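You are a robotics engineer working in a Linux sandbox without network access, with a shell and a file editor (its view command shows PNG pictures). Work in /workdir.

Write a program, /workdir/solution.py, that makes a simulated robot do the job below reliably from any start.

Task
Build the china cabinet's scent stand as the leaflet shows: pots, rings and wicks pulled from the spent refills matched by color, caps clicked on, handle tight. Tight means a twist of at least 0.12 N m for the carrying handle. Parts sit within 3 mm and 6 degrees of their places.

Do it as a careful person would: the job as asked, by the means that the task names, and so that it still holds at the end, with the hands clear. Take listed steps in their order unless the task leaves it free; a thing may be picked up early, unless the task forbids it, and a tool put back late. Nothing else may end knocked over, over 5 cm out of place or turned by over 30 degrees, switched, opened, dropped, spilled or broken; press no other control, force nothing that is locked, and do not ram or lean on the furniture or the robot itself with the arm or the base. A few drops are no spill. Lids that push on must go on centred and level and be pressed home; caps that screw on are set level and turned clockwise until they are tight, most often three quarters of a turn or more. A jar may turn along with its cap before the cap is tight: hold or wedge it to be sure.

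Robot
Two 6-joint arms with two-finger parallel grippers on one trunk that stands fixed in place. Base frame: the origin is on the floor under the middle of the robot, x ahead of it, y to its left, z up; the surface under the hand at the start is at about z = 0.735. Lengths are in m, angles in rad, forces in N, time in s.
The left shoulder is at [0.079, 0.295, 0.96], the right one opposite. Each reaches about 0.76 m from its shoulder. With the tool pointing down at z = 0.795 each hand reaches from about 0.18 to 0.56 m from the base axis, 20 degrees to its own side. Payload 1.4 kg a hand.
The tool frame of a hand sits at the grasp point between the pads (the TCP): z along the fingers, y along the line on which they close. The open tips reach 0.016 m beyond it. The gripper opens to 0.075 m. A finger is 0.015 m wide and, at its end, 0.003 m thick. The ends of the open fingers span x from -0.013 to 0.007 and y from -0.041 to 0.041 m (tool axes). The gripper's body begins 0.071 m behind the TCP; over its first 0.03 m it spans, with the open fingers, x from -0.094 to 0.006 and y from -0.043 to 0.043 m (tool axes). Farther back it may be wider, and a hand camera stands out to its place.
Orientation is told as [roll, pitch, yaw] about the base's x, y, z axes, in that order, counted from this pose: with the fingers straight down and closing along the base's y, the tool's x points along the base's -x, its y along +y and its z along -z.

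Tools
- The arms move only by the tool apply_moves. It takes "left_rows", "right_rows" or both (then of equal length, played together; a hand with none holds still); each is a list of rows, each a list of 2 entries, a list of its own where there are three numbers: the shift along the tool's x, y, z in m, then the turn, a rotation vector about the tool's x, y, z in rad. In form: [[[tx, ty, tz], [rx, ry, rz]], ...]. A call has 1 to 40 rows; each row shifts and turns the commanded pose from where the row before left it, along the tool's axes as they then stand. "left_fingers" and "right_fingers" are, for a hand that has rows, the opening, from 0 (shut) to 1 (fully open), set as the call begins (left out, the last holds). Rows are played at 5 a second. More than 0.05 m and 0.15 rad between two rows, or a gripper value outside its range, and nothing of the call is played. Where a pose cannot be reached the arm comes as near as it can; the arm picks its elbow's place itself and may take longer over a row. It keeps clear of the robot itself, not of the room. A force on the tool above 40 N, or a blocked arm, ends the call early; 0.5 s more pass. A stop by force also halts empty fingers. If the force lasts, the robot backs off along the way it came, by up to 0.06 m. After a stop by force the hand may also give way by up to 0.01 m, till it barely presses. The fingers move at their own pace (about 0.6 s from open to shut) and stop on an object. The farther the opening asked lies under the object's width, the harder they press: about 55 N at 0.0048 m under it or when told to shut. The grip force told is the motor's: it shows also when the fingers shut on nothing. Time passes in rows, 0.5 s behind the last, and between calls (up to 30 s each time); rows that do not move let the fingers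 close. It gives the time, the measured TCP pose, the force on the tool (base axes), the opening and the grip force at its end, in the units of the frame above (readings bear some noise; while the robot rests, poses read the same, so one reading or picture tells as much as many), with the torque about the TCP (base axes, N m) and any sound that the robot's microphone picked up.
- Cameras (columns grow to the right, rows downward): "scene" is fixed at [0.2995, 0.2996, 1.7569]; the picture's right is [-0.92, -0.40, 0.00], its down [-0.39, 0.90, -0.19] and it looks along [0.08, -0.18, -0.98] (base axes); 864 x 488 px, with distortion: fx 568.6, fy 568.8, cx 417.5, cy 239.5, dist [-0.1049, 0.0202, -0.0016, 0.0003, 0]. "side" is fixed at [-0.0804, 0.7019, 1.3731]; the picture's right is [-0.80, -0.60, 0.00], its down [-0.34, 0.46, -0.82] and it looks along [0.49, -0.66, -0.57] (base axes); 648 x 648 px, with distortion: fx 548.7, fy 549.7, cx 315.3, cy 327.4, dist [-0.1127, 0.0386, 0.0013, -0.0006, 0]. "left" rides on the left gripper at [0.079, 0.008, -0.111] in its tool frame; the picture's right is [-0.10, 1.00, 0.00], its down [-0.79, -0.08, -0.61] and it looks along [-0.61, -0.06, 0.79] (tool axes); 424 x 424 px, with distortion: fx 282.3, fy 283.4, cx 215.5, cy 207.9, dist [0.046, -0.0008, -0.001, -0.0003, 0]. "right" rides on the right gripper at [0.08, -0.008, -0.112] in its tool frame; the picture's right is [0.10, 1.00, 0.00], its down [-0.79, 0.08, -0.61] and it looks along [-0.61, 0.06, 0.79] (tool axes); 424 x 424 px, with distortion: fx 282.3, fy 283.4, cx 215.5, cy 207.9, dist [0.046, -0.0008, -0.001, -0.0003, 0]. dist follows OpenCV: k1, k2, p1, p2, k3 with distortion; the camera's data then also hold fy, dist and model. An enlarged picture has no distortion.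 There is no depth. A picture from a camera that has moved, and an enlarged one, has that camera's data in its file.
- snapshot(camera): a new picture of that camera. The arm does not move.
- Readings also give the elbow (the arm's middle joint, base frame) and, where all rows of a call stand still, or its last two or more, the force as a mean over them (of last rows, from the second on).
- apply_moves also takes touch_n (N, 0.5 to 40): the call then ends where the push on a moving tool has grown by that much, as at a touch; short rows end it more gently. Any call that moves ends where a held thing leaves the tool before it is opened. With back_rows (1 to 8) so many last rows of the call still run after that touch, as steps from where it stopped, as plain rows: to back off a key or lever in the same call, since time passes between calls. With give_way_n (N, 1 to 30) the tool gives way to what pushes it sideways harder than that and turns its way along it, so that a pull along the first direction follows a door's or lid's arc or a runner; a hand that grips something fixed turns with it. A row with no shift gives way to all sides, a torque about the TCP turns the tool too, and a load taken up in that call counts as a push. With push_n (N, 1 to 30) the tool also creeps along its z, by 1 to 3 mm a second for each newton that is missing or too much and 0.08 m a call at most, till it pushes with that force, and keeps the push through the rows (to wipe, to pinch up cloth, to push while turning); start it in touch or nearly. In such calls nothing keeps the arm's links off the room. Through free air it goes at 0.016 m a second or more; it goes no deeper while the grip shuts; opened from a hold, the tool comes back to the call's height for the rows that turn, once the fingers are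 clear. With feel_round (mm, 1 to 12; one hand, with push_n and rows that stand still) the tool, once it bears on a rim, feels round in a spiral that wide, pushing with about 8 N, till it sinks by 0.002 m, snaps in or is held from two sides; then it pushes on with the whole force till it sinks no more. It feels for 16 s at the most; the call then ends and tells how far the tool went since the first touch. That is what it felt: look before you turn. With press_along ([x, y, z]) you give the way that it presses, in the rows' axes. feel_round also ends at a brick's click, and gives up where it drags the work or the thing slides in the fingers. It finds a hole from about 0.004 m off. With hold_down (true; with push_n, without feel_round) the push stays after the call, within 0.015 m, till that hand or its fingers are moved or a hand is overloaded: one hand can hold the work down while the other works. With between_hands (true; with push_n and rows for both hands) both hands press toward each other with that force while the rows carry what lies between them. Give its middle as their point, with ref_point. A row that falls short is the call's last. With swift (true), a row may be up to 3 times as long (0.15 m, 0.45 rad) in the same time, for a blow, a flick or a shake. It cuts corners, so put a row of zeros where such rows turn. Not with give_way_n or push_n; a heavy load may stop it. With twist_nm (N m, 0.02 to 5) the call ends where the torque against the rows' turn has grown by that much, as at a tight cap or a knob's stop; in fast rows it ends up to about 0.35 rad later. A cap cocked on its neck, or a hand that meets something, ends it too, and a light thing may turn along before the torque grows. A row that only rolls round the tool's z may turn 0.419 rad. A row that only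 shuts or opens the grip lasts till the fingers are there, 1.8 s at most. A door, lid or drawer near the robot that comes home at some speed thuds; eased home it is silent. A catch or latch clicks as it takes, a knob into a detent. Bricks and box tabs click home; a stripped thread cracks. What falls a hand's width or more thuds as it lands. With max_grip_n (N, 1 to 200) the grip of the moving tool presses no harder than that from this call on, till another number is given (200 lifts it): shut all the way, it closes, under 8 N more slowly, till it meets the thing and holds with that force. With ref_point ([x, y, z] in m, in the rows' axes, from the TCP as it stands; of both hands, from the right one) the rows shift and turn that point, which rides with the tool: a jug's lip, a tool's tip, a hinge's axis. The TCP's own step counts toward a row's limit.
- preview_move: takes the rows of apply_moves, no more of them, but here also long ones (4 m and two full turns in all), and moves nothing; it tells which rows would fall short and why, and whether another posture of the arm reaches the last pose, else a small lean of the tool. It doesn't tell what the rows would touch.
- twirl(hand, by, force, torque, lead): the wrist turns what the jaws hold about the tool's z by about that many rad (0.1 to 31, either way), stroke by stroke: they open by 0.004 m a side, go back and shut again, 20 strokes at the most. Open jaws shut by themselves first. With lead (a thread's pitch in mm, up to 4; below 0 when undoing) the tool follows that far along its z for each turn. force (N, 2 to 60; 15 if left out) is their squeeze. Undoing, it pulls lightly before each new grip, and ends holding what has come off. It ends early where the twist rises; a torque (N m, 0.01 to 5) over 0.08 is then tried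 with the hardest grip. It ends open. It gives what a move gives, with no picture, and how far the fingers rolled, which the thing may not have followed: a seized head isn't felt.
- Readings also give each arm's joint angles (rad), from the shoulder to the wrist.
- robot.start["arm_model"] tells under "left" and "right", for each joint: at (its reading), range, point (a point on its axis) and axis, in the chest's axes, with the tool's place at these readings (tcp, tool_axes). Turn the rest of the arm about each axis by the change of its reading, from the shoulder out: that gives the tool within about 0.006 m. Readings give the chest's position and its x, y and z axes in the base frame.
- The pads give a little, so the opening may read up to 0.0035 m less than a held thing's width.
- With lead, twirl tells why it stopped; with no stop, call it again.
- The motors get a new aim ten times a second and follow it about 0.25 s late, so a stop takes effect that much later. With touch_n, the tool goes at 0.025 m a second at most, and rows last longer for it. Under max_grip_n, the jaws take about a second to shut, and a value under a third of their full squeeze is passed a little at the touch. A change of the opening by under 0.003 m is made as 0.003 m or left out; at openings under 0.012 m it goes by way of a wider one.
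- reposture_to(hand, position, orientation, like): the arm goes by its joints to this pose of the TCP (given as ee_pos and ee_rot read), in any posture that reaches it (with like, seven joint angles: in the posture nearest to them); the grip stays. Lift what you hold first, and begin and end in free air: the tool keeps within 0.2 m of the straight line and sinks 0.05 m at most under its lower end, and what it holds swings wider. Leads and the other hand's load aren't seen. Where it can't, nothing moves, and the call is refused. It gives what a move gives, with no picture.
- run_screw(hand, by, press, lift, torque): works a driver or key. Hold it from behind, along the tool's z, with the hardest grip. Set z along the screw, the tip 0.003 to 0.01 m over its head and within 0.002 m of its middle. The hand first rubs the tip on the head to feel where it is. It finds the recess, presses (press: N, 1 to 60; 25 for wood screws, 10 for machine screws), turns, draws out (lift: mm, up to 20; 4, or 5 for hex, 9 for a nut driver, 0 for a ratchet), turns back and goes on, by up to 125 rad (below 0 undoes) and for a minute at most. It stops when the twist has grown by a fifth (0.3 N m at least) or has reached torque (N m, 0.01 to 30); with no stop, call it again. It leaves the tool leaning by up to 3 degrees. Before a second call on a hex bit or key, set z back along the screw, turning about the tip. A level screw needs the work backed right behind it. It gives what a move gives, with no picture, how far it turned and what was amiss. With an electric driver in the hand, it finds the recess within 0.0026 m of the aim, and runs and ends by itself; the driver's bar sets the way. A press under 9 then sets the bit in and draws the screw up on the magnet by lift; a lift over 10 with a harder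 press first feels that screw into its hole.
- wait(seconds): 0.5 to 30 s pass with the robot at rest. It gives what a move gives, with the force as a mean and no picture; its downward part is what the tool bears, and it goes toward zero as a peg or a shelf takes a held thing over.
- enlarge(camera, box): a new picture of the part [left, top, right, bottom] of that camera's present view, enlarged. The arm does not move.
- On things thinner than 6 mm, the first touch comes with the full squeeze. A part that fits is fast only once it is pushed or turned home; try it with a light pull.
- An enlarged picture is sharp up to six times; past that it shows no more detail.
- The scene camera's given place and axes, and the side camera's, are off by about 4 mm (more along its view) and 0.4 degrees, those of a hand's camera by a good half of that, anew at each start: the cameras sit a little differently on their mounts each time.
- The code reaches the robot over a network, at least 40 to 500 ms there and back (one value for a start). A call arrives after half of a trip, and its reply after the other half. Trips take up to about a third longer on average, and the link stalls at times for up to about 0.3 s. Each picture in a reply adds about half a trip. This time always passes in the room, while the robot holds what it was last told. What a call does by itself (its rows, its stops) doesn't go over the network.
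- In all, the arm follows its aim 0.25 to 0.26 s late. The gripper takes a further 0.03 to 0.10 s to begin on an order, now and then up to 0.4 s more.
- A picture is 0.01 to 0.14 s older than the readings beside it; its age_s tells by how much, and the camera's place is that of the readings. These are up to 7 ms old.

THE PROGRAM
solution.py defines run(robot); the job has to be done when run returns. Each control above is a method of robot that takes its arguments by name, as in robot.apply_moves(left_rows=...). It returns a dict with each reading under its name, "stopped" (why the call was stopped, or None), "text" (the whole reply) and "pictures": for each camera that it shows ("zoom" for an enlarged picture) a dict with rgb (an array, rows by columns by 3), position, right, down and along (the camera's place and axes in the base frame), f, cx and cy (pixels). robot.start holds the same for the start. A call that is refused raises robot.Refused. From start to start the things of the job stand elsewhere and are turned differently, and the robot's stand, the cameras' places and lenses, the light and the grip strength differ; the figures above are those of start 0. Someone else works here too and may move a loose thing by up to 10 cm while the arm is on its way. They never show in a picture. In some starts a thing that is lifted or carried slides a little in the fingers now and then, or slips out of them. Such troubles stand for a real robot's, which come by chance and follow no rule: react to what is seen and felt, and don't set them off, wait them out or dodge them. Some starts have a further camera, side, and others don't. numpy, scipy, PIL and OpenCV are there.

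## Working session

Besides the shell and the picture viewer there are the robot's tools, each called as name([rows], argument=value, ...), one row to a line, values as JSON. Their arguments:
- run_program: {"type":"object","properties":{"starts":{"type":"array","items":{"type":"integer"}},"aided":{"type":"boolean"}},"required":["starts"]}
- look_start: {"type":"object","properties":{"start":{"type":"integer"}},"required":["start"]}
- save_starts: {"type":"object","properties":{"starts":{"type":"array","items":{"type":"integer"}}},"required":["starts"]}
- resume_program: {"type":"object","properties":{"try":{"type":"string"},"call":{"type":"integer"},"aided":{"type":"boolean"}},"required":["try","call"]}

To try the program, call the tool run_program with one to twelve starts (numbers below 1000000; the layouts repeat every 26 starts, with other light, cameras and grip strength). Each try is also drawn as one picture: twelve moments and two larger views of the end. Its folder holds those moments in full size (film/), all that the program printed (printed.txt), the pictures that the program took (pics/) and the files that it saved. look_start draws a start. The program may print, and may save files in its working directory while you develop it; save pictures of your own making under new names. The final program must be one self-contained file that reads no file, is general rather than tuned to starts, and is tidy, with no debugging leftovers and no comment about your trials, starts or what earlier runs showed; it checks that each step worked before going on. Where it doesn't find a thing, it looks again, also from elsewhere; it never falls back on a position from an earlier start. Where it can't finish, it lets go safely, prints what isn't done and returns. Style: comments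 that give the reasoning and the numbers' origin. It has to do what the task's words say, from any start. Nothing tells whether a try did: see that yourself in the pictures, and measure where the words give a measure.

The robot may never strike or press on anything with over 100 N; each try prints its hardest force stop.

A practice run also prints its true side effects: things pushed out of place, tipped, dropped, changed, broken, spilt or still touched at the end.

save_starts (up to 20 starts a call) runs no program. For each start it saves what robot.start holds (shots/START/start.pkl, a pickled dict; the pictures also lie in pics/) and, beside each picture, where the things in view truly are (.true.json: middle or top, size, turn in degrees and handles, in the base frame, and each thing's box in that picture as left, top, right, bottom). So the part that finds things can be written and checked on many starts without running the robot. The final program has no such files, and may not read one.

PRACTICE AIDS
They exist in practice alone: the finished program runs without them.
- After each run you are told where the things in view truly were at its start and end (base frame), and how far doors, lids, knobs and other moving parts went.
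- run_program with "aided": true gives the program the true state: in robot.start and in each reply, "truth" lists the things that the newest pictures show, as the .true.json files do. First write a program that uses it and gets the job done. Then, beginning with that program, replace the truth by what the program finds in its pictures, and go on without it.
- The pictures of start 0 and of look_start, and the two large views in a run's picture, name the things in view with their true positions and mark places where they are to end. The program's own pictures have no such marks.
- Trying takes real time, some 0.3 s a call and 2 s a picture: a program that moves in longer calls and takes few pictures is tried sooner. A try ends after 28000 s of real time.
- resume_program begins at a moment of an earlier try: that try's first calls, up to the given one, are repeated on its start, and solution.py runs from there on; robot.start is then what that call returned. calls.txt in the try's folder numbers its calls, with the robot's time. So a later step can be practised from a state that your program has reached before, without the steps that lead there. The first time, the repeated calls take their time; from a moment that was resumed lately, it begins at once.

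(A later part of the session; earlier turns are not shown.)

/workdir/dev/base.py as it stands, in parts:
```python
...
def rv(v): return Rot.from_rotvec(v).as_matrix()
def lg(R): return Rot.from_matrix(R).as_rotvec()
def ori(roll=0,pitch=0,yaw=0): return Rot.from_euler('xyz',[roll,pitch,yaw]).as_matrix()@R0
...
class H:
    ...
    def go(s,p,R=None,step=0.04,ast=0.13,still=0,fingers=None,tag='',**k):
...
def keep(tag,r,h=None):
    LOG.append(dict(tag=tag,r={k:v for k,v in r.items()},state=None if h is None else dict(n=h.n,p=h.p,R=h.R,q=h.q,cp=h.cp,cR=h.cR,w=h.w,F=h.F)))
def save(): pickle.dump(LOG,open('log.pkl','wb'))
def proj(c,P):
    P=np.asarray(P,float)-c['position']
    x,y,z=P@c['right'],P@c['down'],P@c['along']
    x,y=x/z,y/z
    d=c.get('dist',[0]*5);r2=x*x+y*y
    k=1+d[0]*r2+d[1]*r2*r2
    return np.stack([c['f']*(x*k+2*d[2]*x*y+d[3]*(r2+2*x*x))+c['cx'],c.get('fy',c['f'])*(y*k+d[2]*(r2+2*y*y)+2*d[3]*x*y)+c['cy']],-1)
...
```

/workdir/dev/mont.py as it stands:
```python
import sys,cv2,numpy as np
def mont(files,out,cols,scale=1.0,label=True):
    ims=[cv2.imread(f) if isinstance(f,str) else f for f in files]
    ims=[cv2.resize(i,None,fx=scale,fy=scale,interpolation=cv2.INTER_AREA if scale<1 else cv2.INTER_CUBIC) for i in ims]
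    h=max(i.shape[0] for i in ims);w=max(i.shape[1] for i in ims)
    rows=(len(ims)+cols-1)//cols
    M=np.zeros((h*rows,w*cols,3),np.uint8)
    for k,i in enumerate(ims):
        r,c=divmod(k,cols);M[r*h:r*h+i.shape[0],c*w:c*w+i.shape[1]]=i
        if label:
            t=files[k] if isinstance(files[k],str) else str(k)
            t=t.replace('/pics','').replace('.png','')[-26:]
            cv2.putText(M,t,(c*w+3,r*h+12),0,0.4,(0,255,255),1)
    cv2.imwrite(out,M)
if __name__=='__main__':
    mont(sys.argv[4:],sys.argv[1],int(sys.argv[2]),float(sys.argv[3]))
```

run_program(starts=[5], aided=true)

```text
start 5: the program ran to its end; ended at 77 s after 71 calls; force stops 0; side effects: none; picture: runs/004_start5/film.png
truly, at the start (base frame, m): yellow scent pot middle [0.368, -0.119, 0.773], turned 162.0 degrees; yellow wick middle [0.365, 0.282, 0.788], turned -99.0 degrees; purple scent pot middle [0.337, 0.189, 0.773], turned 101.0 degrees; purple wick middle [0.365, -0.188, 0.788], turned -93.0 degrees; red scent pot middle [0.473, -0.069, 0.773], turned -84.0 degrees; red wick middle [0.44, 0.377, 0.788], turned -87.0 degrees; green scent pot middle [0.434, 0.17, 0.773], turned 146.0 degrees; green wick middle [0.44, -0.283, 0.788], turned -81.0 degrees; pierced cap middle [0.497, 0.189, 0.759], turned 103.0 degrees; pierced cap middle [0.606, -0.034, 0.759], turned 100.0 degrees; pierced cap middle [0.58, 0.276, 0.759], turned 156.0 degrees; pierced cap middle [0.552, -0.176, 0.759], turned -153.0 degrees; carrying handle middle [0.565, 0.047, 0.808], turned 0.0 degrees; lilac refill bottle middle [0.365, -0.188, 0.773], turned -93.0 degrees; cherry refill bottle middle [0.44, 0.377, 0.773], turned -87.0 degrees; lemon refill bottle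 middle [0.365, 0.282, 0.773], turned -99.0 degrees
truly, at the end (base frame, m): yellow scent pot middle [0.368, -0.119, 0.773], turned 162.0 degrees; yellow wick middle [0.365, 0.282, 0.788], turned -99.0 degrees; purple scent pot middle [0.337, 0.189, 0.773], turned 101.0 degrees; purple wick middle [0.365, -0.188, 0.788], turned -93.0 degrees; red scent pot middle [0.473, -0.069, 0.773], turned -84.0 degrees; red wick middle [0.44, 0.377, 0.788], turned -87.0 degrees; green scent pot middle [0.434, 0.17, 0.773], turned 146.0 degrees; green wick middle [0.44, -0.283, 0.788], turned -81.0 degrees; pierced cap middle [0.497, 0.189, 0.759], turned 103.0 degrees; pierced cap middle [0.606, -0.034, 0.759], turned 100.0 degrees; pierced cap middle [0.58, 0.276, 0.759], turned 156.0 degrees; pierced cap middle [0.552, -0.176, 0.759], turned -153.0 degrees; carrying handle middle [0.565, 0.047, 0.808], turned 0.0 degrees; lemon refill bottle middle [0.365, 0.282, 0.773], turned -99.0 degrees; marble scent stand middle [0.43, 0.047, 0.758], turned -90.0 degrees; grey baize board middle [0.45, 0.047, 0.745], turned -90.0 degrees
3 cmd [0.358 0.282 0.86 ] err mm [ -81.4 -103.5   34.1] deg [ 0.17 -0.4  -0.29] F [-1.   1.1 -0.3] T [ 0.04  0.01 -0.04] w 0.075 0.0 
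small left t 59.4 cmd [0.358 0.28  0.86 ] err mm [ -81.6 -102.6   33.5] deg [ 0.17 -0.29 -0.34] F [-1.1  1.3  0.1] T [ 0.02 -0.01 -0.01] w 0.075 0.0 
small left t 60.4 cmd [0.358 0.278 0.86 ] err mm [ -81.  -102.8   33.3] deg [ 0.17 -0.4  -0.29] F [-0.7  1.1  0.1] T [-0.01  0.01 -0.03] w 0.075 0.1 
small left t 61.4 cmd [0.358 0.278 0.862] err mm [ -82.  -103.    32.2] deg [ 0.29 -0.17 -0.34] F [-0.2  0.5 -0.2] T [ 0.03 -0.01 -0.01] w 0.075 0.1 
small left t 62.4 cmd [0.358 0.278 0.864] err mm [ -82.  -102.9   31.6] deg [ 0.29 -0.17 -0.23] F [ 0.4  1.  -0.9] T [-0.02 -0.01  0.  ] w 0.075 0.0 
small left t 63.4 cmd [0.358 0.278 0.866] err mm [ -81.3 -103.3   32.7] deg [ 0.17 -0.29 -0.34] F [ 0.2  0.6 -0.5] T [ 0.02  0.   -0.05] w 0.075 0.0 
small left t 64.5 cmd [0.358 0.278 0.868] err mm [ -80.7 -103.4   32.7] deg [ 0.17 -0.29 -0.23] F [-0.4  0.1 -0.9] T [ 0.02 -0.02  0.02] w 0.075 0.0 
small left t 65.5 cmd [0.358 0.278 0.87 ] err mm [ -80.6 -103.3   32.2] deg [ 0.17 -0.29 -0.23] F [-0.2  0.2 -0.9] T [ 0.    0.   -0.03] w 0.075 0.1 
small left t 66.5 cmd [0.358 0.278 0.868] err mm [ -79.7 -103.8   33.5] deg [ 0.11 -0.52 -0.17] F [ 1.3 -0.2 -0.1] T [0.06 0.01 0.02] w 0.075 0.1 
small left t 67.5 cmd [0.358 0.278 0.866] err mm [ -79.6 -103.5   35. ] deg [ 0.11 -0.52 -0.11] F [0.5 0.  0.6] T [ 0.02  0.03 -0.02] w 0.075 0.1 
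small left t 68.5 cmd [0.358 0.278 0.864] err mm [ -80.3 -104.    35.9] deg [ 0.11 -0.52 -0.17] F [ 2.8 -1.1  0.1] T [ 0.06  0.03 -0.02] w 0.075 0.0 
small left t 69.5 cmd [0.358 0.278 0.862] err mm [ -79.7 -103.3   36.2] deg [ 0.11 -0.63 -0.11] F [ 0.3 -0.8  0.7] T [0.03 0.04 0.  ] w 0.075 0.1 
small left t 70.5 cmd [0.358 0.278 0.86 ] err mm [ -78.9 -103.9   36.4] deg [-0.   -0.69 -0.17] F [ 0.1 -0.2  0.6] T [0.03 0.02 0.06] w 0.075 0.0 
small left t 71.5 cmd [0.358 0.278 0.858] err mm [ -80.5 -102.5   35.6] deg [ 0.11 -0.52 -0.11] F [-2.  -0.4 -0.3] T [-0.02 -0.03  0.02] w 0.075 0.1 
 left t 73.6 cmd [0.358 0.278 0.858] err mm [ -80.7 -102.9   35.6] deg [ 0.11 -0.52 -0.17] F [-0.5  0.1  0. ] T [ 0.04 -0.02  0.04] w 0.075 0.0 
 left t 75.0 cmd [0.358 0.278 0.858] err mm [ -81.3 -103.3   34.7] deg [ 0.11 -0.17 -0.17] F [-0.6 -0.2  0.8] T [ 0.01  0.   -0.01] w 0.0 36.6 
 left t 76.9 cmd [0.358 0.278 0.858] err mm [ -80.8 -103.5   34.4] deg [-0.   -0.29 -0.17] F [0.6 0.4 0.9] T [0.01 0.   0.05] w 0.038 0.1
```

```bash
cd /workdir; d=$(ls -d runs/* | tail -1); ls $d; ls $d/pics | wc -l; cut -c1-220 $d/printed.txt
```

```text
calls.txt
film
film.png
log.pkl
pics
printed.txt
solution.py
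52
 left t 1.3 cmd [0.2 0.5 1. ] err mm [ 0.   1.1 -1.7] deg [-0.    0.29  0.06] F [ 0.4  0.  -0.5] T [0.02 0.   0.06] w 0.075 0.1 
dict_keys(['stopped', 'text', 't', 'left_ee_pos', 'left_ee_rot', 'left_wrist_force', 'left_ft_torque', 'left_width', 'left_gripper_force', 'left_joint angles', 'left_elbow', 'right_ee_pos', 'right_ee_rot', 'right_wrist_f
left_ee_pos: [0.2, 0.5011, 0.9983]
left_ee_rot: [0.014, 0.005, 0.005]
left_wrist_force: [0.4, 0.0, -0.5]
left_ft_torque: [0.02, 0.0, 0.06]
left_width: 0.075
left_gripper_force: 0.1
left_joint angles: [-0.822, -0.002, 0.0, 1.756, 1.381, 1.585, -0.817]
left_elbow: [0.073, 0.3139, 1.2241]
right_ee_pos: [0.29, -0.1652, 1.0165]
right_ee_rot: [0.005, 0.0, -0.002]
right_wrist_force: [0.0, 0.2, -0.1]
right_ft_torque: [-0.02, -0.01, -0.02]
right_width: 0.075
right_gripper_force: 0.1
right_joint angles: [0.456, 0.133, 0.0, 1.538, 1.468, 1.566, 0.456]
right_elbow: [0.109, -0.2759, 1.2219]
left joints allow a turn about the tool's z of: [1.222, -3.142]
chest position: [-0.0, -0.0001, 0.9601]
chest axes: [[1.0, 0.0, 0.0], [0.0, 1.0, 0.0], [0.0, 0.0, 1.0]] 0.9774096012115479 []
 right t 3.7 cmd [ 0.2  -0.45  1.  ] err mm [-2.8  1.5  2.5] deg [-0.34  0.52 -0.11] F [ 0.   0.8 -0.6] T [-0.04  0.08 -0.06] w 0.075 0.0 
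dict_keys(['stopped', 'text', 'taken', 'truth', 'pictures']) taken
 left t 10.5 cmd [0.43 0.25 0.92] err mm [-1.1  3.4  2.5] deg [-0.23 -0.29 -0.12] F [-3.2  0.4 -0.2] T [ 0.   -0.03 -0.04] w 0.075 0.0 
 left t 13.0 cmd [0.43 0.05 0.92] err mm [-3.   0.4  4.3] deg [-0.52  0.   -0.11] F [-7.7  4.7 -2.2] T [-0.07 -0.01 -0.03] w 0.075 0.0 
 left t 14.7 cmd [0.43 0.05 0.86] err mm [ 0.5 -3.6  3.2] deg [-0.8 -0.4 -0. ] F [ 4.4 -3.9  0.8] T [-0.03  0.07  0.  ] w 0.075 0.0 
 left t 17.4 cmd [0.43 0.05 0.86] err mm [ 0.1  0.9 -0.9] deg [0.   0.   0.11] F [ 4.2 -3.3  0. ] T [0.   0.03 0.03] w 0.075 0.1 
 left t 20.1 cmd [0.43 0.05 0.86] err mm [ 0.1  1.3 -2.8] deg [ 0.11 -0.    0.06] F [ 5.  -3.   0.1] T [0.   0.05 0.03] w 0.075 0.1 
 left t 24.7 cmd [0.43 0.05 0.86] err mm [-2.3 -0.7 -2.7] deg [ 0.27  0.32 -0.29] F [-4.8  2.1 -0.8] T [ 0.07 -0.08  0.01] w 0.075 0.2 
 left t 28.2 cmd [0.43 0.05 0.86] err mm [ 0.9  1.3 -2.6] deg [0.38 0.22 0.19] F [ 3.1 -3.1 -0.3] T [0.05 0.06 0.08] w 0.075 0.1 
 left t 30.9 cmd [0.43 0.05 0.92] err mm [ 0.5 -0.8  2.3] deg [-0.12 -0.69 -0.52] F [ 2.6 -1.5  1. ] T [ 0.04  0.01 -0.03] w 0.075 0.0 
 left t 33.0 cmd [0.58 0.25 0.85] err mm [ -79.3 -103.2   36.3] deg [ 0.17 -0.8   0.  ] F [ 5.6 -2.1  1.4] T [0.08 0.08 0.01] w 0.075 0.1 
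 left t 35.6 cmd [0.34 0.19 0.86] err mm [ -85.1 -103.5   32.2] deg [ 0.17 -0.12 -0.4 ] F [ 1.8 -1.3  0.1] T [ 0.05  0.02 -0.06] w 0.075 0.1 
 left t 37.5 cmd [0.36 0.28 0.86] err mm [ -79.4 -104.4   35.4] deg [ 0.17 -0.4  -0.11] F [ 0.9 -0.2 -0.5] T [0.01 0.02 0.03] w 0.075 0.1 
small left t 39.0 cmd [0.362 0.28  0.86 ] err mm [ -81.4 -103.1   35.1] deg [ 0.29 -0.34 -0.23] F [-0.2 -0.4 -0.3] T [ 0.02 -0.03  0.  ] w 0.075 0.0 
small left t 40.0 cmd [0.364 0.28  0.86 ] err mm [ -81.3 -103.1   35.1] deg [ 0.23 -0.52 -0.23] F [-0.5  0.3  0.2] T [ 0.05 -0.02 -0.02] w 0.075 0.0 
small left t 41.0 cmd [0.366 0.28  0.86 ] err mm [ -81.9 -102.5   35.2] deg [ 0.23 -0.52 -0.23] F [-0.6 -0.2  0.2] T [ 0.04  0.   -0.03] w 0.075 0.0 
small left t 42.0 cmd [0.368 0.28  0.86 ] err mm [ -81.4 -103.4   35.4] deg [ 0.23 -0.63 -0.23] F [-2.9  0.5 -0.5] T [ 0.04 -0.04  0.05] w 0.075 0.2 
small left t 43.1 cmd [0.37 0.28 0.86] err mm [ -80.7 -104.2   35.3] deg [ 0.11 -0.63 -0.23] F [-1.3  0.5  0. ] T [ 0.05 -0.02 -0.01] w 0.075 0.2 
small left t 44.1 cmd [0.368 0.28  0.86 ] err mm [ -79.1 -104.4   35.2] deg [ 0.11 -0.63 -0.29] F [ 2.7 -1.1  1. ] T [ 0.01 -0.06  0.  ] w 0.075 0.1 
small left t 45.1 cmd [0.366 0.28  0.86 ] err mm [ -80.5 -102.5   33.4] deg [ 0.29 -0.17 -0.17] F [ 2.1 -1.5 -0.6] T [ 0.03 -0.03  0.02] w 0.075 0.0 
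small left t 46.1 cmd [0.364 0.28  0.86 ] err mm [ -79.2 -103.3   34.7] deg [ 0.17 -0.4  -0.29] F [1.2 0.3 0.5] T [ 0.   -0.02  0.02] w 0.075 0.0 
small left t 47.1 cmd [0.362 0.28  0.86 ] err mm [ -79.2 -103.1   34. ] deg [ 0.29 -0.29 -0.29] F [ 1.5 -1.1  0.1] T [ 0.03 -0.01 -0.02] w 0.075 0.0 
small left t 48.1 cmd [0.36 0.28 0.86] err mm [ -79.6 -102.3   34.6] deg [ 0.17 -0.4  -0.29] F [ 1.9 -0.2  0.4] T [ 0.01 -0.03 -0.03] w 0.075 0.0 
small left t 49.2 cmd [0.358 0.28  0.86 ] err mm [ -79.6 -102.6   33.7] deg [ 0.29 -0.23 -0.29] F [ 1.2 -0.6  0.3] T [ 0.01  0.01 -0.04] w 0.075 0.0 
small left t 50.2 cmd [0.358 0.282 0.86 ] err mm [ -79.7 -103.2   35.2] deg [ 0.17 -0.4  -0.11] F [-0.5 -0.9  1. ] T [-0.01  0.02  0.04] w 0.075 0.0 
small left t 51.2 cmd [0.358 0.284 0.86 ] err mm [ -80.5 -104.3   35.6] deg [ 0.17 -0.52 -0.23] F [ 0.7 -0.6  0.3] T [0.02 0.01 0.04] w 0.075 0.1 
small left t 52.2 cmd [0.358 0.286 0.86 ] err mm [ -81.2 -104.7   35. ] deg [ 0.17 -0.4  -0.23] F [ 0.6 -1.5  0.5] T [0.   0.02 0.03] w 0.075 0.1 
small left t 53.2 cmd [0.358 0.288 0.86 ] err mm [ -80.6 -104.8   34.8] deg [ 0.17 -0.4  -0.23] F [ 0.6 -1.3 -0.1] T [ 0.03 -0.01 -0.01] w 0.075 0.0 
small left t 54.2 cmd [0.358 0.29  0.86 ] err mm [ -81.2 -105.2   34.5] deg [ 0.29 -0.29 -0.17] F [ 1.4 -0.9  0.6] T [0.02 0.   0.03] w 0.075 0.0 
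small left t 55.3 cmd [0.358 0.288 0.86 ] err mm [ -81.5 -104.    34.7] deg [ 0.29 -0.29 -0.17] F [-0.6  0.  -0.9] T [0.   0.03 0.02] w 0.075 0.0 
small left t 56.3 cmd [0.358 0.286 0.86 ] err mm [ -80.6 -103.7   35.6] deg [ 0.17 -0.52 -0.23] F [-1.7  1.   0. ] T [ 0.01 -0.03 -0.02] w 0.075 0.1 
small left t 57.3 cmd [0.358 0.284 0.86 ] err mm [ -80.8 -103.7   35. ] deg [ 0.17 -0.52 -0.29] F [-2.3  0.8  0.4] T [ 0.03 -0.02 -0.04] w 0.075 0.1 
small left t 58.3 cmd [0.358 0.282 0.86 ] err mm [ -81.4 -103.5   34.1] deg [ 0.17 -0.4  -0.29] F [-1.   1.1 -0.3] T [ 0.04  0.01 -0.04] w 0.075 0.0 
small left t 59.4 cmd [0.358 0.28  0.86 ] err mm [ -81.6 -102.6   33.5] deg [ 0.17 -0.29 -0.34] F [-1.1  1.3  0.1] T [ 0.02 -0.01 -0.01] w 0.075 0.0 
small left t 60.4 cmd [0.358 0.278 0.86 ] err mm [ -81.  -102.8   33.3] deg [ 0.17 -0.4  -0.29] F [-0.7  1.1  0.1] T [-0.01  0.01 -0.03] w 0.075 0.1 
small left t 61.4 cmd [0.358 0.278 0.862] err mm [ -82.  -103.    32.2] deg [ 0.29 -0.17 -0.34] F [-0.2  0.5 -0.2] T [ 0.03 -0.01 -0.01] w 0.075 0.1 
small left t 62.4 cmd [0.358 0.278 0.864] err mm [ -82.  -102.9   31.6] deg [ 0.29 -0.17 -0.23] F [ 0.4  1.  -0.9] T [-0.02 -0.01  0.  ] w 0.075 0.0 
small left t 63.4 cmd [0.358 0.278 0.866] err mm [ -81.3 -103.3   32.7] deg [ 0.17 -0.29 -0.34] F [ 0.2  0.6 -0.5] T [ 0.02  0.   -0.05] w 0.075 0.0 
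small left t 64.5 cmd [0.358 0.278 0.868] err mm [ -80.7 -103.4   32.7] deg [ 0.17 -0.29 -0.23] F [-0.4  0.1 -0.9] T [ 0.02 -0.02  0.02] w 0.075 0.0 
small left t 65.5 cmd [0.358 0.278 0.87 ] err mm [ -80.6 -103.3   32.2] deg [ 0.17 -0.29 -0.23] F [-0.2  0.2 -0.9] T [ 0.    0.   -0.03] w 0.075 0.1 
small left t 66.5 cmd [0.358 0.278 0.868] err mm [ -79.7 -103.8   33.5] deg [ 0.11 -0.52 -0.17] F [ 1.3 -0.2 -0.1] T [0.06 0.01 0.02] w 0.075 0.1 
small left t 67.5 cmd [0.358 0.278 0.866] err mm [ -79.6 -103.5   35. ] deg [ 0.11 -0.52 -0.11] F [0.5 0.  0.6] T [ 0.02  0.03 -0.02] w 0.075 0.1 
small left t 68.5 cmd [0.358 0.278 0.864] err mm [ -80.3 -104.    35.9] deg [ 0.11 -0.52 -0.17] F [ 2.8 -1.1  0.1] T [ 0.06  0.03 -0.02] w 0.075 0.0 
small left t 69.5 cmd [0.358 0.278 0.862] err mm [ -79.7 -103.3   36.2] deg [ 0.11 -0.63 -0.11] F [ 0.3 -0.8  0.7] T [0.03 0.04 0.  ] w 0.075 0.1 
small left t 70.5 cmd [0.358 0.278 0.86 ] err mm [ -78.9 -103.9   36.4] deg [-0.   -0.69 -0.17] F [ 0.1 -0.2  0.6] T [0.03 0.02 0.06] w 0.075 0.0 
small left t 71.5 cmd [0.358 0.278 0.858] err mm [ -80.5 -102.5   35.6] deg [ 0.11 -0.52 -0.11] F [-2.  -0.4 -0.3] T [-0.02 -0.03  0.02] w 0.075 0.1 
 left t 73.6 cmd [0.358 0.278 0.858] err mm [ -80.7 -102.9   35.6] deg [ 0.11 -0.52 -0.17] F [-0.5  0.1  0. ] T [ 0.04 -0.02  0.04] w 0.075 0.0 
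 left t 75.0 cmd [0.358 0.278 0.858] err mm [ -81.3 -103.3   34.7] deg [ 0.11 -0.17 -0.17] F [-0.6 -0.2  0.8] T [ 0.01  0.   -0.01] w 0.0 36.6 
 left t 76.9 cmd [0.358 0.278 0.858] err mm [ -80.8 -103.5   34.4] deg [-0.   -0.29 -0.17] F [0.6 0.4 0.9] T [0.01 0.   0.05] w 0.038 0.1 
```

```bash
cd /workdir; python3 - <<'E'
import pickle,sys,numpy as np,cv2
sys.path.insert(0,'dev')
from mont import mont
L=pickle.load(open('runs/004_start5/log.pkl','rb'))
ims=[list(l['r']['pictures'].values())[0]['rgb'][...,::-1].copy() for l in L if l['tag'] in('hand','shut','half')]
mont(ims[:9]+ims[-3:],'pics/m1.png',4)
ims=[list(l['r']['pictures'].values())[0]['rgb'][...,::-1].copy() for l in L if l['tag'] in('stand','standside')]
mont(ims,'pics/m2.png',2)
for l in L[1:12]: print(l['tag'],[t['name'] for t in l['r']['truth'] if 'pot' not in t['name'] and 'wick' not in t['name'] and 'cap' not in t['name']])
print([t for l in L for t in l['r']['truth'] if 'baize' in t['name']][:1])
E
sed -n 22,36p runs/004_start5/calls.txt; ls runs/004_start5/pics | head -8
```

```text
scene ['carrying handle', 'cherry refill bottle', 'lemon refill bottle', 'pine refill bottle']
map ['carrying handle', 'cherry refill bottle', 'lemon refill bottle', 'pine refill bottle']
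map ['carrying handle', 'cherry refill bottle', 'lemon refill bottle', 'pine refill bottle']
map ['carrying handle', 'cherry refill bottle', 'lemon refill bottle', 'pine refill bottle']
map ['carrying handle', 'cherry refill bottle', 'lemon refill bottle', 'pine refill bottle']
map ['carrying handle', 'cherry refill bottle', 'lemon refill bottle', 'pine refill bottle']
map ['carrying handle', 'cherry refill bottle', 'lemon refill bottle', 'pine refill bottle']
stand ['carrying handle', 'cherry refill bottle', 'lemon refill bottle', 'pine refill bottle']
standside ['carrying handle', 'cherry refill bottle', 'lemon refill bottle', 'pine refill bottle']
hand ['carrying handle', 'lemon refill bottle', 'cherry refill bottle', 'marble scent stand']
hand ['carrying handle', 'marble scent stand', 'grey baize board', 'lilac refill bottle']
[{'name': 'grey baize board', 'centre': [0.45, 0.047, 0.745], 'size': [0.8, 0.32, 0.02], 'yaw': -90.0, 'tilt': 0, 'foot_top_z': [0.735, 0.755]}]
22 24.7 s apply_moves
23 25.0 s snapshot
24 28.2 s apply_moves
25 28.5 s snapshot
26 30.9 s apply_moves
27 31.2 s snapshot
28 33.0 s apply_moves
29 33.3 s snapshot
30 35.6 s apply_moves
31 36.0 s snapshot
32 37.5 s apply_moves
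33 37.8 s snapshot
34 39.0 s apply_moves
35 40.0 s apply_moves
36 41.0 s apply_moves
000_left.json
000_left.png
000_right.json
000_right.png
000_scene.json
000_scene.png
000_side.json
000_side.png
```

View /workdir/pics/m1.png

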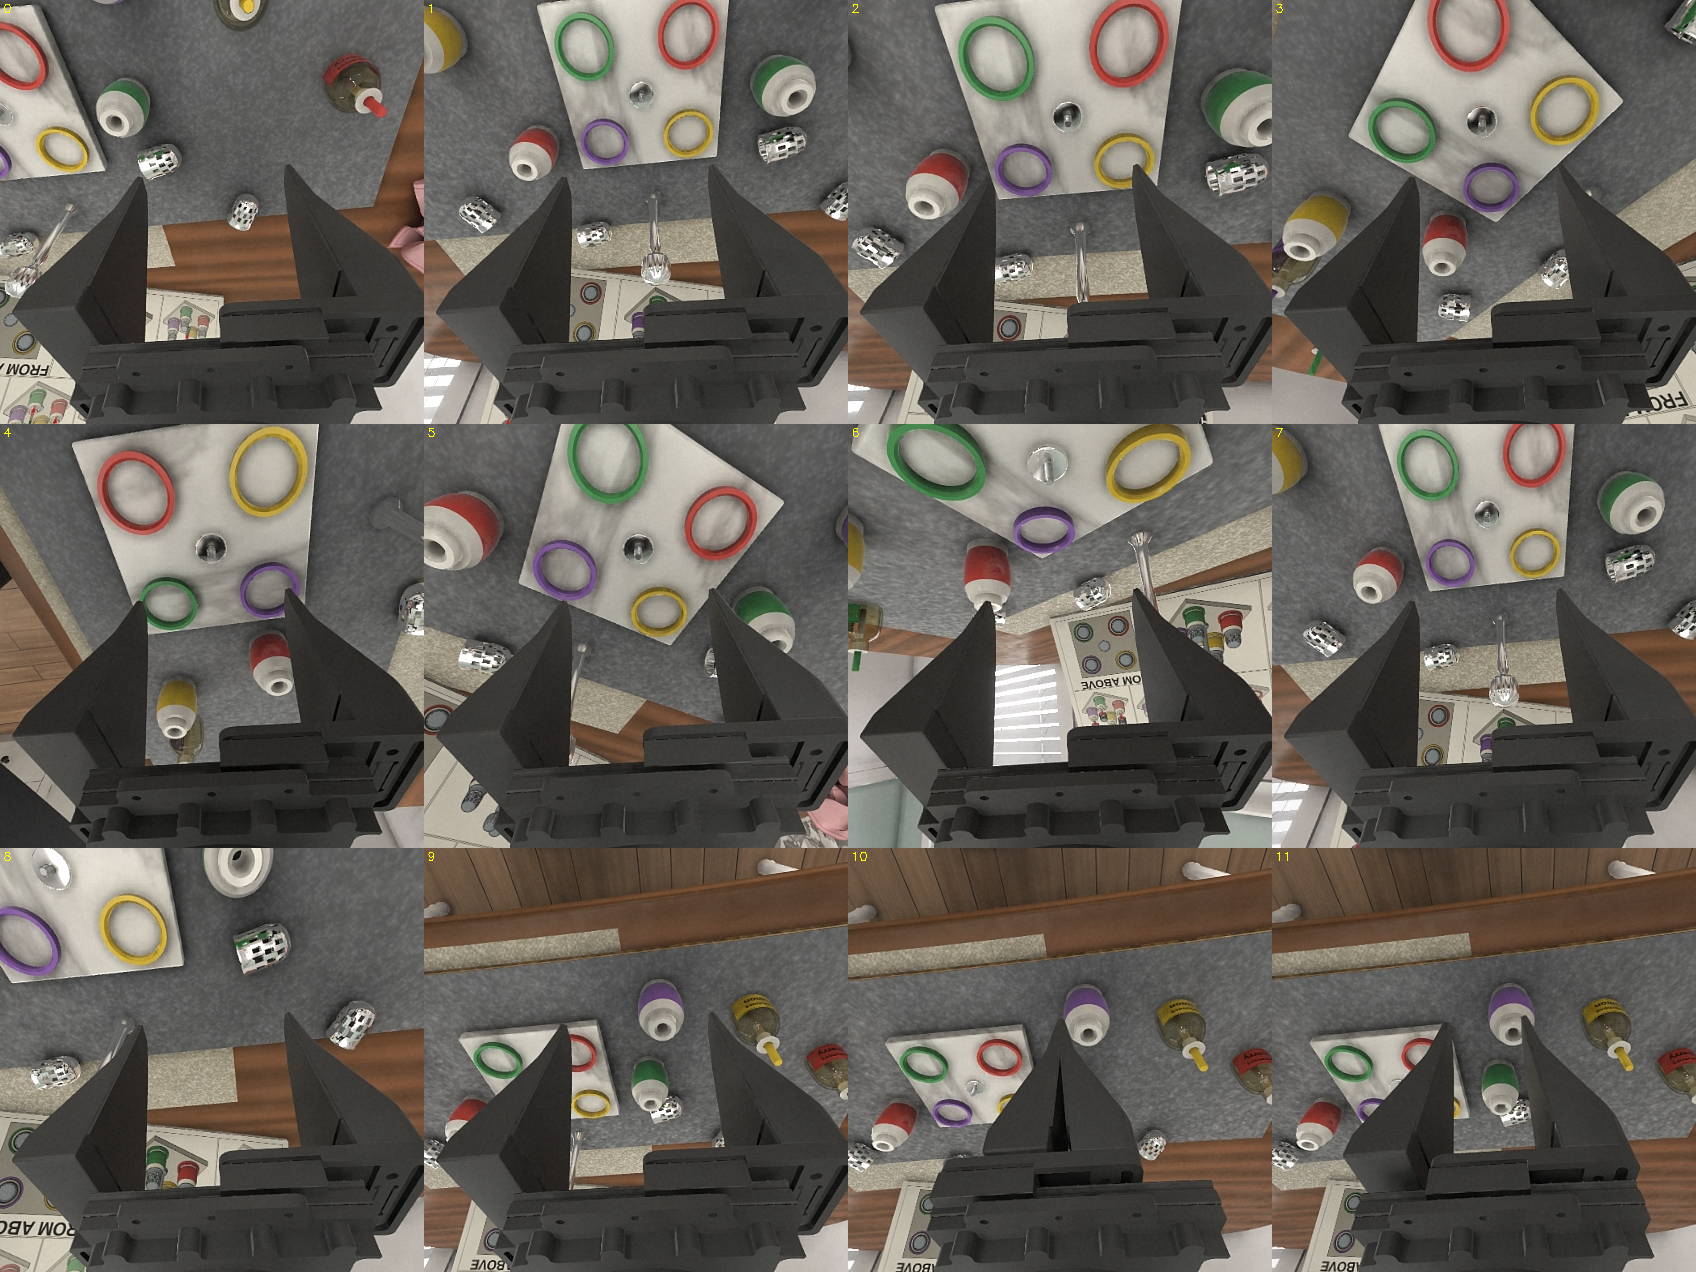

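View /workdir/pics/m2.png

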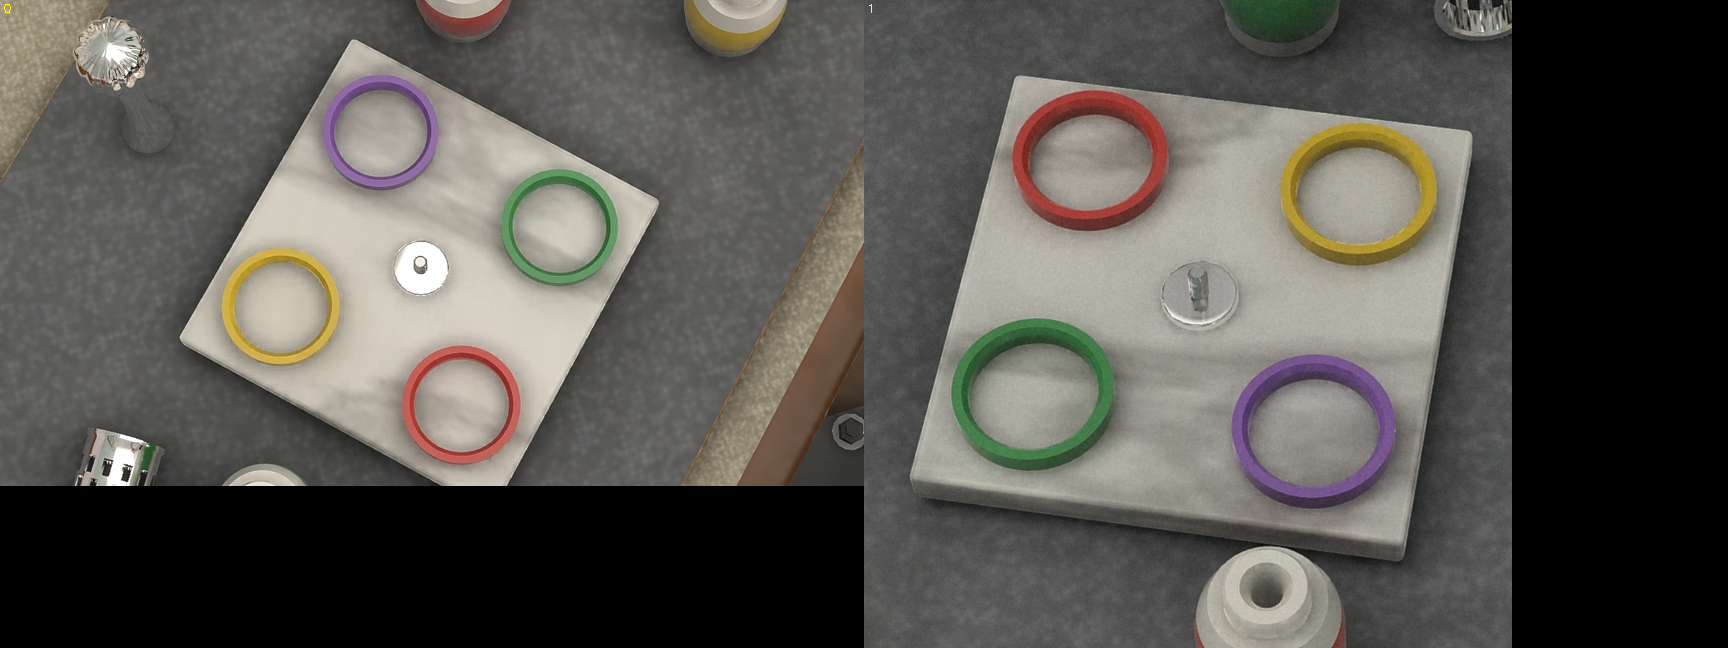

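```bash
cd /workdir; cat > dev/kin.py <<'E'
import numpy as np
from scipy.spatial.transform import Rotation as Rot
# canonical arm: q=(heading, shoulder, elbow, wrist pitch, wrist swing, roll)
SH=0.02;L1=0.264;FA,FB=0.245,0.06;L5=0.074;L6=0.1664;OFF=0.0439
L2=np.hypot(FA,FB);BEND=np.arctan2(FB,FA)
def toq(n,j):
    s=-1 if n=='left' else 1
    return np.array([s*j[0],j[1],j[3],j[4],s*(j[5]-np.pi/2),s*j[6]])
def fk(n,q,full=False):
    b=np.array([0.06,0.3 if n=='left' else -0.3,0.96]);c,s=np.cos(q[0]),np.sin(q[0])
    e=np.array([c,s,0]);l=np.array([-s,c,0]);u=np.array([0,0,1.])
    d=lambda a:e*np.sin(a)+u*np.cos(a)
    S=b+SH*e;E=S+L1*d(q[1]);W=E+L2*d(q[1]+q[2]-BEND);a=q[1]+q[2]+q[3]
    V=W+L5*d(a);x0=d(a+np.pi/2)
    z=np.cos(q[4])*d(a)-np.sin(q[4])*l;y0=np.cross(z,x0)
    x=np.cos(q[5])*x0+np.sin(q[5])*y0;y=np.cross(z,x)
    p=V+L6*z+OFF*x;R=np.stack([x,y,z],1)
    if full: return p,R,np.array([b,S,E,W,V,V]),np.array([u,l,l,l,np.cross(l,d(a)),z])
    return p,R
def ik(n,p,R):
    b=np.array([0.06,0.3 if n=='left' else -0.3,0.96])
    V=p-L6*R[:,2]-OFF*R[:,0]-b;h=np.arctan2(V[1],V[0]);c,s=np.cos(h),np.sin(h)
    e=np.array([c,s,0]);l=np.array([-s,c,0]);z=R[:,2]
    sw=-np.arcsin(np.clip(z@l,-1,1));a=np.arctan2(z@e,z[2])%(2*np.pi)
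    r=V@e-SH-L5*np.sin(a);hh=V[2]-L5*np.cos(a);D=np.hypot(r,hh)
    k=(D*D-L1*L1-L2*L2)/(2*L1*L2)
    if abs(k)>1: return None
    el=np.arccos(k);q1=np.arctan2(r,hh)-np.arctan2(L2*np.sin(el),L1+L2*np.cos(el))
    x0=e*np.cos(a)-np.array([0,0,1.])*np.sin(a);y0=np.cross(z,x0)
    return np.array([h,q1,el+BEND,a-q1-el-BEND,sw,np.arctan2(R[:,0]@y0,R[:,0]@x0)])
LO=np.array([-2.5,-1.53,0.035,-1.535,-1.535,-2.059]);HI=np.array([2.5,2.059,3.05,1.535,1.535,2.059])
E
python3 - <<'E'
import sys,pickle;sys.path.insert(0,'dev')
from base import *
from kin import *
for s in (0,1,7):
  d=pickle.load(open(f'shots/{s}/start.pkl','rb'))
  for n in('left','right'):
    q=toq(n,d['arm_model'][n]['at']);p,R=fk(n,q);print(n,p-d[n+'_ee_pos'],lg(R@ori(*d[n+'_ee_rot']).T),ik(n,p,R)-q, d['chest position'],d['arm_model'][n]['point'][0])
for l in pickle.load(open('runs/004_start5/log.pkl','rb')):
    s=l['state']
    if s: q=toq('left',s['q']);p,R=fk('left',q);print(q,p-s['p'],lg(R@s['R'].T),np.abs(ik('left',p,R)-q).max().round(5))
E
```

```text
left [ 0.0001 -0.0001 -0.0001] [-0.0011 -0.0007 -0.0004] [ 0.  0.  0. -0. -0.  0.] [0.0001, -0.0001, 0.96] [0.06, 0.3, -0.0409]
right [ 0.     -0.0001 -0.0002] [ 0.0009  0.0002 -0.0011] [ 0.  0. -0.  0.  0.  0.] [0.0001, -0.0001, 0.96] [0.06, -0.3, -0.0409]
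left [ 0.0001 -0.      0.    ] [-0.0002  0.0005 -0.0008] [-0. -0. -0.  0.  0. -0.] [0.0, 0.0001, 0.9599] [0.06, 0.3, -0.0409]
right [ 0.0001  0.0001 -0.0002] [ 0.0005  0.0005 -0.0002] [-0. -0.  0.  0. -0. -0.] [0.0, 0.0001, 0.9599] [0.06, -0.3, -0.0409]
left [0.0001 0.0001 0.    ] [ 0.0001 -0.      0.0003] [-0. -0.  0. -0.  0. -0.] [-0.0, -0.0, 0.9601] [0.06, 0.3, -0.0409]
right [-0.0001 -0.0002 -0.    ] [0.001  0.001  0.0002] [ 0.  0. -0.  0.  0.  0.] [-0.0, -0.0, 0.9601] [0.06, -0.3, -0.0409]
[-0.112   0.571   1.318   1.248   0.0018 -0.11  ] [-0.0002 -0.     -0.0006] [0.0017 0.0006 0.    ] 0.0
[-0.543   0.934   0.689   1.515   0.0088 -0.543 ] [ 0.0001 -0.0001 -0.0005] [-0.0004  0.0015  0.002 ] 0.0
[-0.546   0.925   0.944   1.258   0.0088 -0.546 ] [ 0.0003 -0.0001  0.0003] [-0.0011 -0.0009 -0.    ] 0.0
[-0.611   0.969   0.883   1.29   -0.0002  0.187 ] [ 0.0002 -0.0003 -0.0004] [ 0.0004  0.0002 -0.    ] 0.0
[-0.672   0.867   1.075   1.199  -0.0022  0.927 ] [ 0.0003 -0.0007  0.0003] [-0.0006 -0.0018 -0.    ] 0.0
[-0.51    0.834   1.134   1.18   -0.0002 -1.107 ] [ 0.0002 -0.      0.0004] [-0.0014 -0.0001  0.002 ] 0.0
[-0.592   0.417   1.89    0.241  -0.0002  0.005 ] [ 0.     -0.0004  0.0001] [-0.0006 -0.0003  0.0007] 0.0
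[-0.546   0.951   0.661   1.518  -0.0052 -0.538 ] [ 0.0005  0.0001 -0.    ] [ 0.0005 -0.0006  0.001 ] 0.0
[-0.309   1.138   0.447   1.545  -0.0092 -0.309 ] [ 0.0001  0.0001 -0.    ] [0.0022 0.0002 0.    ] 0.0
[-0.733   0.243   1.908   0.993  -0.0032 -0.726 ] [-0.0001 -0.0004 -0.0005] [ 0.001   0.0017 -0.    ] 0.0
[-0.443   0.129   2.028   0.979  -0.0052 -0.442 ] [ 0.0002 -0.0002  0.0001] [-0.0007 -0.0003  0.001 ] 0.0
[-0.45    0.124   2.047   0.969  -0.0032 -0.447 ] [-0.      0.0002 -0.0001] [0.0002 0.0002 0.    ] 0.0
[-0.449   0.124   2.047   0.965  -0.0022 -0.447 ] [0.0004 0.     0.    ] [-0.0004 -0.001   0.001 ] 0.0
```

```bash
cd /workdir; cat > dev/e2.py <<'E'
def zoom(robot,cam,c,P,rad,tag,h=None):
    u,v=proj(c,P);k=rad*c['f']/np.linalg.norm(np.array(P)-c['position'])
    r=robot.enlarge(camera=cam,box=[int(u-k),int(v-k),int(u+k),int(v+k)]);keep(tag,r,h);return r
def run(robot):
    s=robot.start; keep('start',s)
    L,Rr=H(robot,'left'),H(robot,'right')
    sc=s['pictures']['scene'];sd=s['pictures']['side']
    Rr.go([0.2,-0.45,1.0])
    L.go([0.35,0.25,1.0]);
    L.go([0.48,0.21,1.08],ori(0,-np.pi/2,0))
    zoom(robot,'scene',sc,[0.35,0.21,1.08],0.12,'grip',L)
    Rz=L.cR.copy()
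    L.go([0.48,0.19,1.08],Rz@rv([0,0,np.pi/2]))
    zoom(robot,'scene',sc,[0.35,0.21,1.08],0.13,'grip',L)
    zoom(robot,'scene',sc,[0.45,0.19,1.08],0.05,'grip',L)
    L.go(L.cp,fingers=0)
    zoom(robot,'scene',sc,[0.35,0.21,1.08],0.13,'grip',L)
    L.go([0.48,0.21,1.08],Rz)
    zoom(robot,'scene',sc,[0.35,0.21,1.08],0.12,'grip',L)
    L.go(L.cp,fingers=1)
    def view(p,o,targets):
        R=ori(*o); assert ik('left',np.array(p),R) is not None
        L.go(p,R);r=robot.snapshot(camera='left');keep('hand',r,L);c=r['pictures']['left']
        for P,rad,tag in targets:
            try: zoom(robot,'left',c,P,rad,tag,L)
            except robot.Refused as e: print(e)
    L.go([0.40,0.2,1.0],ori(0,-0.7,0))
    view([0.42,0.17,0.87],(0,-0.7,0),[([0.434,0.17,0.773],0.06,'pot')])
    view([0.36,0.17,0.84],(0,-0.6,0),[([0.434,0.17,0.773],0.06,'pot')])
    L.go([0.36,0.17,0.93])
    view([0.47,0.06,0.90],(0,-0.6,-0.2),[([0.565,0.047,0.80],0.085,'handle'),([0.43,0.047,0.76],0.03,'stud')])
    view([0.46,0.05,0.83],(0,-0.6,-0.2),[([0.565,0.047,0.77],0.04,'handle'),([0.43,0.047,0.76],0.03,'stud')])
    view([0.43,0.05,0.81],(0,-0.5,-0.2),[([0.565,0.047,0.79],0.08,'handle'),([0.43,0.047,0.76],0.03,'stud')])
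    L.go([0.46,0.05,0.93])
    L.go([0.5,0.25,0.93])
    view([0.55,0.29,0.80],(0,-0.4,0.2),[([0.58,0.276,0.759],0.04,'cap')])
    L.go([0.5,0.25,0.93])
    view([0.39,0.38,0.87],(0,-0.6,0),[([0.44,0.377,0.79],0.06,'refill')])
    save()
E
cat dev/base.py dev/kin.py dev/e2.py > solution.py
```

```text
(no output)
```

run_program(starts=[5], aided=true)

```text
start 5: the program ran to its end; ended at 47 s after 41 calls; force stops 0; side effects: none; picture: runs/005_start5/film.png
truly, at the start (base frame, m): yellow scent pot middle [0.368, -0.119, 0.773], turned 162.0 degrees; yellow wick middle [0.365, 0.282, 0.788], turned -99.0 degrees; purple scent pot middle [0.337, 0.189, 0.773], turned 101.0 degrees; purple wick middle [0.365, -0.188, 0.788], turned -93.0 degrees; red scent pot middle [0.473, -0.069, 0.773], turned -84.0 degrees; red wick middle [0.44, 0.377, 0.788], turned -87.0 degrees; green scent pot middle [0.434, 0.17, 0.773], turned 146.0 degrees; green wick middle [0.44, -0.283, 0.788], turned -81.0 degrees; pierced cap middle [0.497, 0.189, 0.759], turned 103.0 degrees; pierced cap middle [0.606, -0.034, 0.759], turned 100.0 degrees; pierced cap middle [0.58, 0.276, 0.759], turned 156.0 degrees; pierced cap middle [0.552, -0.176, 0.759], turned -153.0 degrees; carrying handle middle [0.565, 0.047, 0.808], turned 0.0 degrees; lilac refill bottle middle [0.365, -0.188, 0.773], turned -93.0 degrees; cherry refill bottle middle [0.44, 0.377, 0.773], turned -87.0 degrees; lemon refill bottle middle [0.365, 0.282, 0.773], turned -99.0 degrees
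truly, at the end (base frame, m): yellow scent pot middle [0.368, -0.119, 0.773], turned 162.0 degrees; yellow wick middle [0.365, 0.282, 0.788], turned -99.0 degrees; purple scent pot middle [0.337, 0.189, 0.773], turned 101.0 degrees; purple wick middle [0.365, -0.188, 0.788], turned -93.0 degrees; red scent pot middle [0.473, -0.069, 0.773], turned -84.0 degrees; red wick middle [0.44, 0.377, 0.788], turned -87.0 degrees; green scent pot middle [0.434, 0.17, 0.773], turned 146.0 degrees; green wick middle [0.44, -0.283, 0.788], turned -81.0 degrees; pierced cap middle [0.497, 0.189, 0.759], turned 103.0 degrees; pierced cap middle [0.606, -0.034, 0.759], turned 100.0 degrees; pierced cap middle [0.58, 0.276, 0.759], turned 156.0 degrees; pierced cap middle [0.552, -0.176, 0.759], turned -153.0 degrees; carrying handle middle [0.565, 0.047, 0.808], turned 0.0 degrees; cherry refill bottle middle [0.44, 0.377, 0.773], turned -87.0 degrees; lemon refill bottle middle [0.365, 0.282, 0.773], turned -99.0 degrees; pink napkin middle [0.623, 0.544, 0.764], its own corners [[0.515, 0.609, 0.747], [0.592, 0.537, 0.736], [0.704, 0.492, 0.736], [0.634, 0.587, 0.756]], 15% lying open
 0.25 1.  ] err mm [-1.5 -0.1  2.3] deg [-0.63 -0.   -0.23] F [-4.9  1.1 -2.9] T [-0.08 -0.02 -0.04] w 0.075 0.0 
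 left t 7.7 cmd [0.48 0.21 1.08] err mm [-0.5  1.1  2.8] deg [-0.12 -0.18 -0.17] F [ 0.  -0.5 -1.1] T [-0.05 -0.02  0.01] w 0.075 0.0 
 left t 11.6 cmd [0.48 0.19 1.08] err mm [ 0.8 -0.3  0.7] deg [-0.29  0.1  -0.3 ] F [ 1.9 -0.3  0.2] T [-0.01  0.03  0.03] w 0.075 0.0 
 left t 14.0 cmd [0.48 0.19 1.08] err mm [ 0.1 -0.4  0.4] deg [-0.11  0.22 -0.01] F [0.3 0.2 0.3] T [ 0.01  0.01 -0.03] w 0.0 36.9 
 left t 17.9 cmd [0.48 0.21 1.08] err mm [ 0.4 -0.3  1.1] deg [ 0.18 -0.13 -0.23] F [ 2.  -0.3  0. ] T [ 0.04 -0.03  0.  ] w 0.0 37.6 
 left t 19.9 cmd [0.48 0.21 1.08] err mm [ 0.  -0.6 -0.6] deg [ 0.1   0.26 -0.17] F [0.1 0.1 0.2] T [0.03 0.   0.02] w 0.0747 0.1 
 left t 22.1 cmd [0.4 0.2 1. ] err mm [-1.7  1.2 -1.3] deg [ 0.17 -0.06 -0.37] F [-2.2  0.7 -1.7] T [ 0.02 -0.03  0.04] w 0.0747 0.0 
 left t 23.8 cmd [0.42 0.17 0.87] err mm [-2.2  2.3 -1.9] deg [-0.13 -0.11 -0.28] F [-0.6 -0.1  1.3] T [-0.01  0.09 -0.04] w 0.0747 0.0 
-34 is not a number from 0 to 424
 left t 25.8 cmd [0.36 0.17 0.84] err mm [ 0.1  0.2 -0.6] deg [-0.05  0.   -0.2 ] F [ 3.5 -0.7 -0.3] T [ 0.03  0.06 -0.05] w 0.0747 0.1 
 left t 28.1 cmd [0.36 0.17 0.93] err mm [-2.5  1.1 -3.5] deg [ 0.    0.29 -0.17] F [-0.7 -0.4 -2.4] T [-0.03 -0.09  0.02] w 0.0747 0.0 
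 left t 29.7 cmd [0.47 0.06 0.9 ] err mm [-5.4 -1.   0.4] deg [-0.04 -0.22  0.29] F [-4.7  3.6 -0.7] T [-0.03 -0.03  0.04] w 0.0747 0.1 
-121 is not a number from 0 to 424
 left t 32.2 cmd [0.46 0.05 0.83] err mm [ 1.4 -1.6  3.1] deg [-0.21 -0.07 -0.07] F [-2.6  2.8  0.7] T [0.08 0.05 0.03] w 0.0747 0.0 
-28 is not a number from 0 to 424
 left t 34.4 cmd [0.43 0.05 0.81] err mm [2.5 0.  3.8] deg [ 0.13 -0.61 -0.21] F [ 4.1 -2.4 -0.2] T [ 0.03  0.   -0.04] w 0.0747 0.0 
 left t 37.4 cmd [0.46 0.05 0.93] err mm [-1.5  1.2 -3.5] deg [0.46 0.49 0.02] F [-2.6  1.7 -1.5] T [ 0.   -0.05  0.01] w 0.0747 0.0 
 left t 39.4 cmd [0.5  0.25 0.93] err mm [2.3 2.7 0.4] deg [0.06 0.05 0.2 ] F [-5.3  0.6 -1.4] T [0.02 0.04 0.07] w 0.0747 0.0 
 left t 41.0 cmd [0.55 0.29 0.8 ] err mm [-3.9 -0.9  2.6] deg [-0.32  0.23 -0.45] F [-4.5  0.5 -0.1] T [0.02 0.06 0.  ] w 0.0747 0.2 
 left t 43.6 cmd [0.5  0.25 0.93] err mm [-0.8 -2.1 -2.3] deg [-0.19  0.14 -0.12] F [ 3.4  0.2 -0.2] T [-0.04 -0.02 -0.02] w 0.0747 0.1 
 left t 45.6 cmd [0.39 0.38 0.87] err mm [-0.1  1.2 -0.7] deg [0.24 0.29 0.33] F [4.3 0.3 0.3] T [-0.03  0.04  0.06] w 0.0747 0.1
```

```bash
cd /workdir; d=$(ls -d runs/* | tail -1); python3 - $d <<'E'
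import pickle,sys,numpy as np,cv2
sys.path.insert(0,'dev')
from mont import mont
from base import *
L=pickle.load(open(sys.argv[1]+'/log.pkl','rb'))
ims=[]
for k,l in enumerate([l for l in L if l['tag']=='grip']):
    c=l['r']['pictures']['zoom'];im=(255*(c['rgb'][...,::-1]/255.)**0.6).astype('u1').copy();s=l['state']
    ax=0 if k in(1,2,3) else 1
    for a in np.arange(-0.12,0.121,0.02):
        for z in np.arange(-0.26,0.021,0.02):
            P=np.zeros(3);P[ax]=a;P[2]=z
            u,v=proj(c,s['p']+s['R']@P);cv2.circle(im,(int(u),int(v)),3 if abs(a)<1e-6 or abs(z)<1e-6 else 1,(0,0,255) if a>=-1e-6 else (255,255,0),-1)
    ims.append(im)
mont([ims[i] for i in (0,1,2,4)],'pics/m1.png',2)
mont([l['r']['pictures']['zoom']['rgb'][...,::-1].copy() for l in L if l['tag'] in('pot','handle','stud','cap','refill')],'pics/m2.png',4)
E
```

```text
(no output)
```

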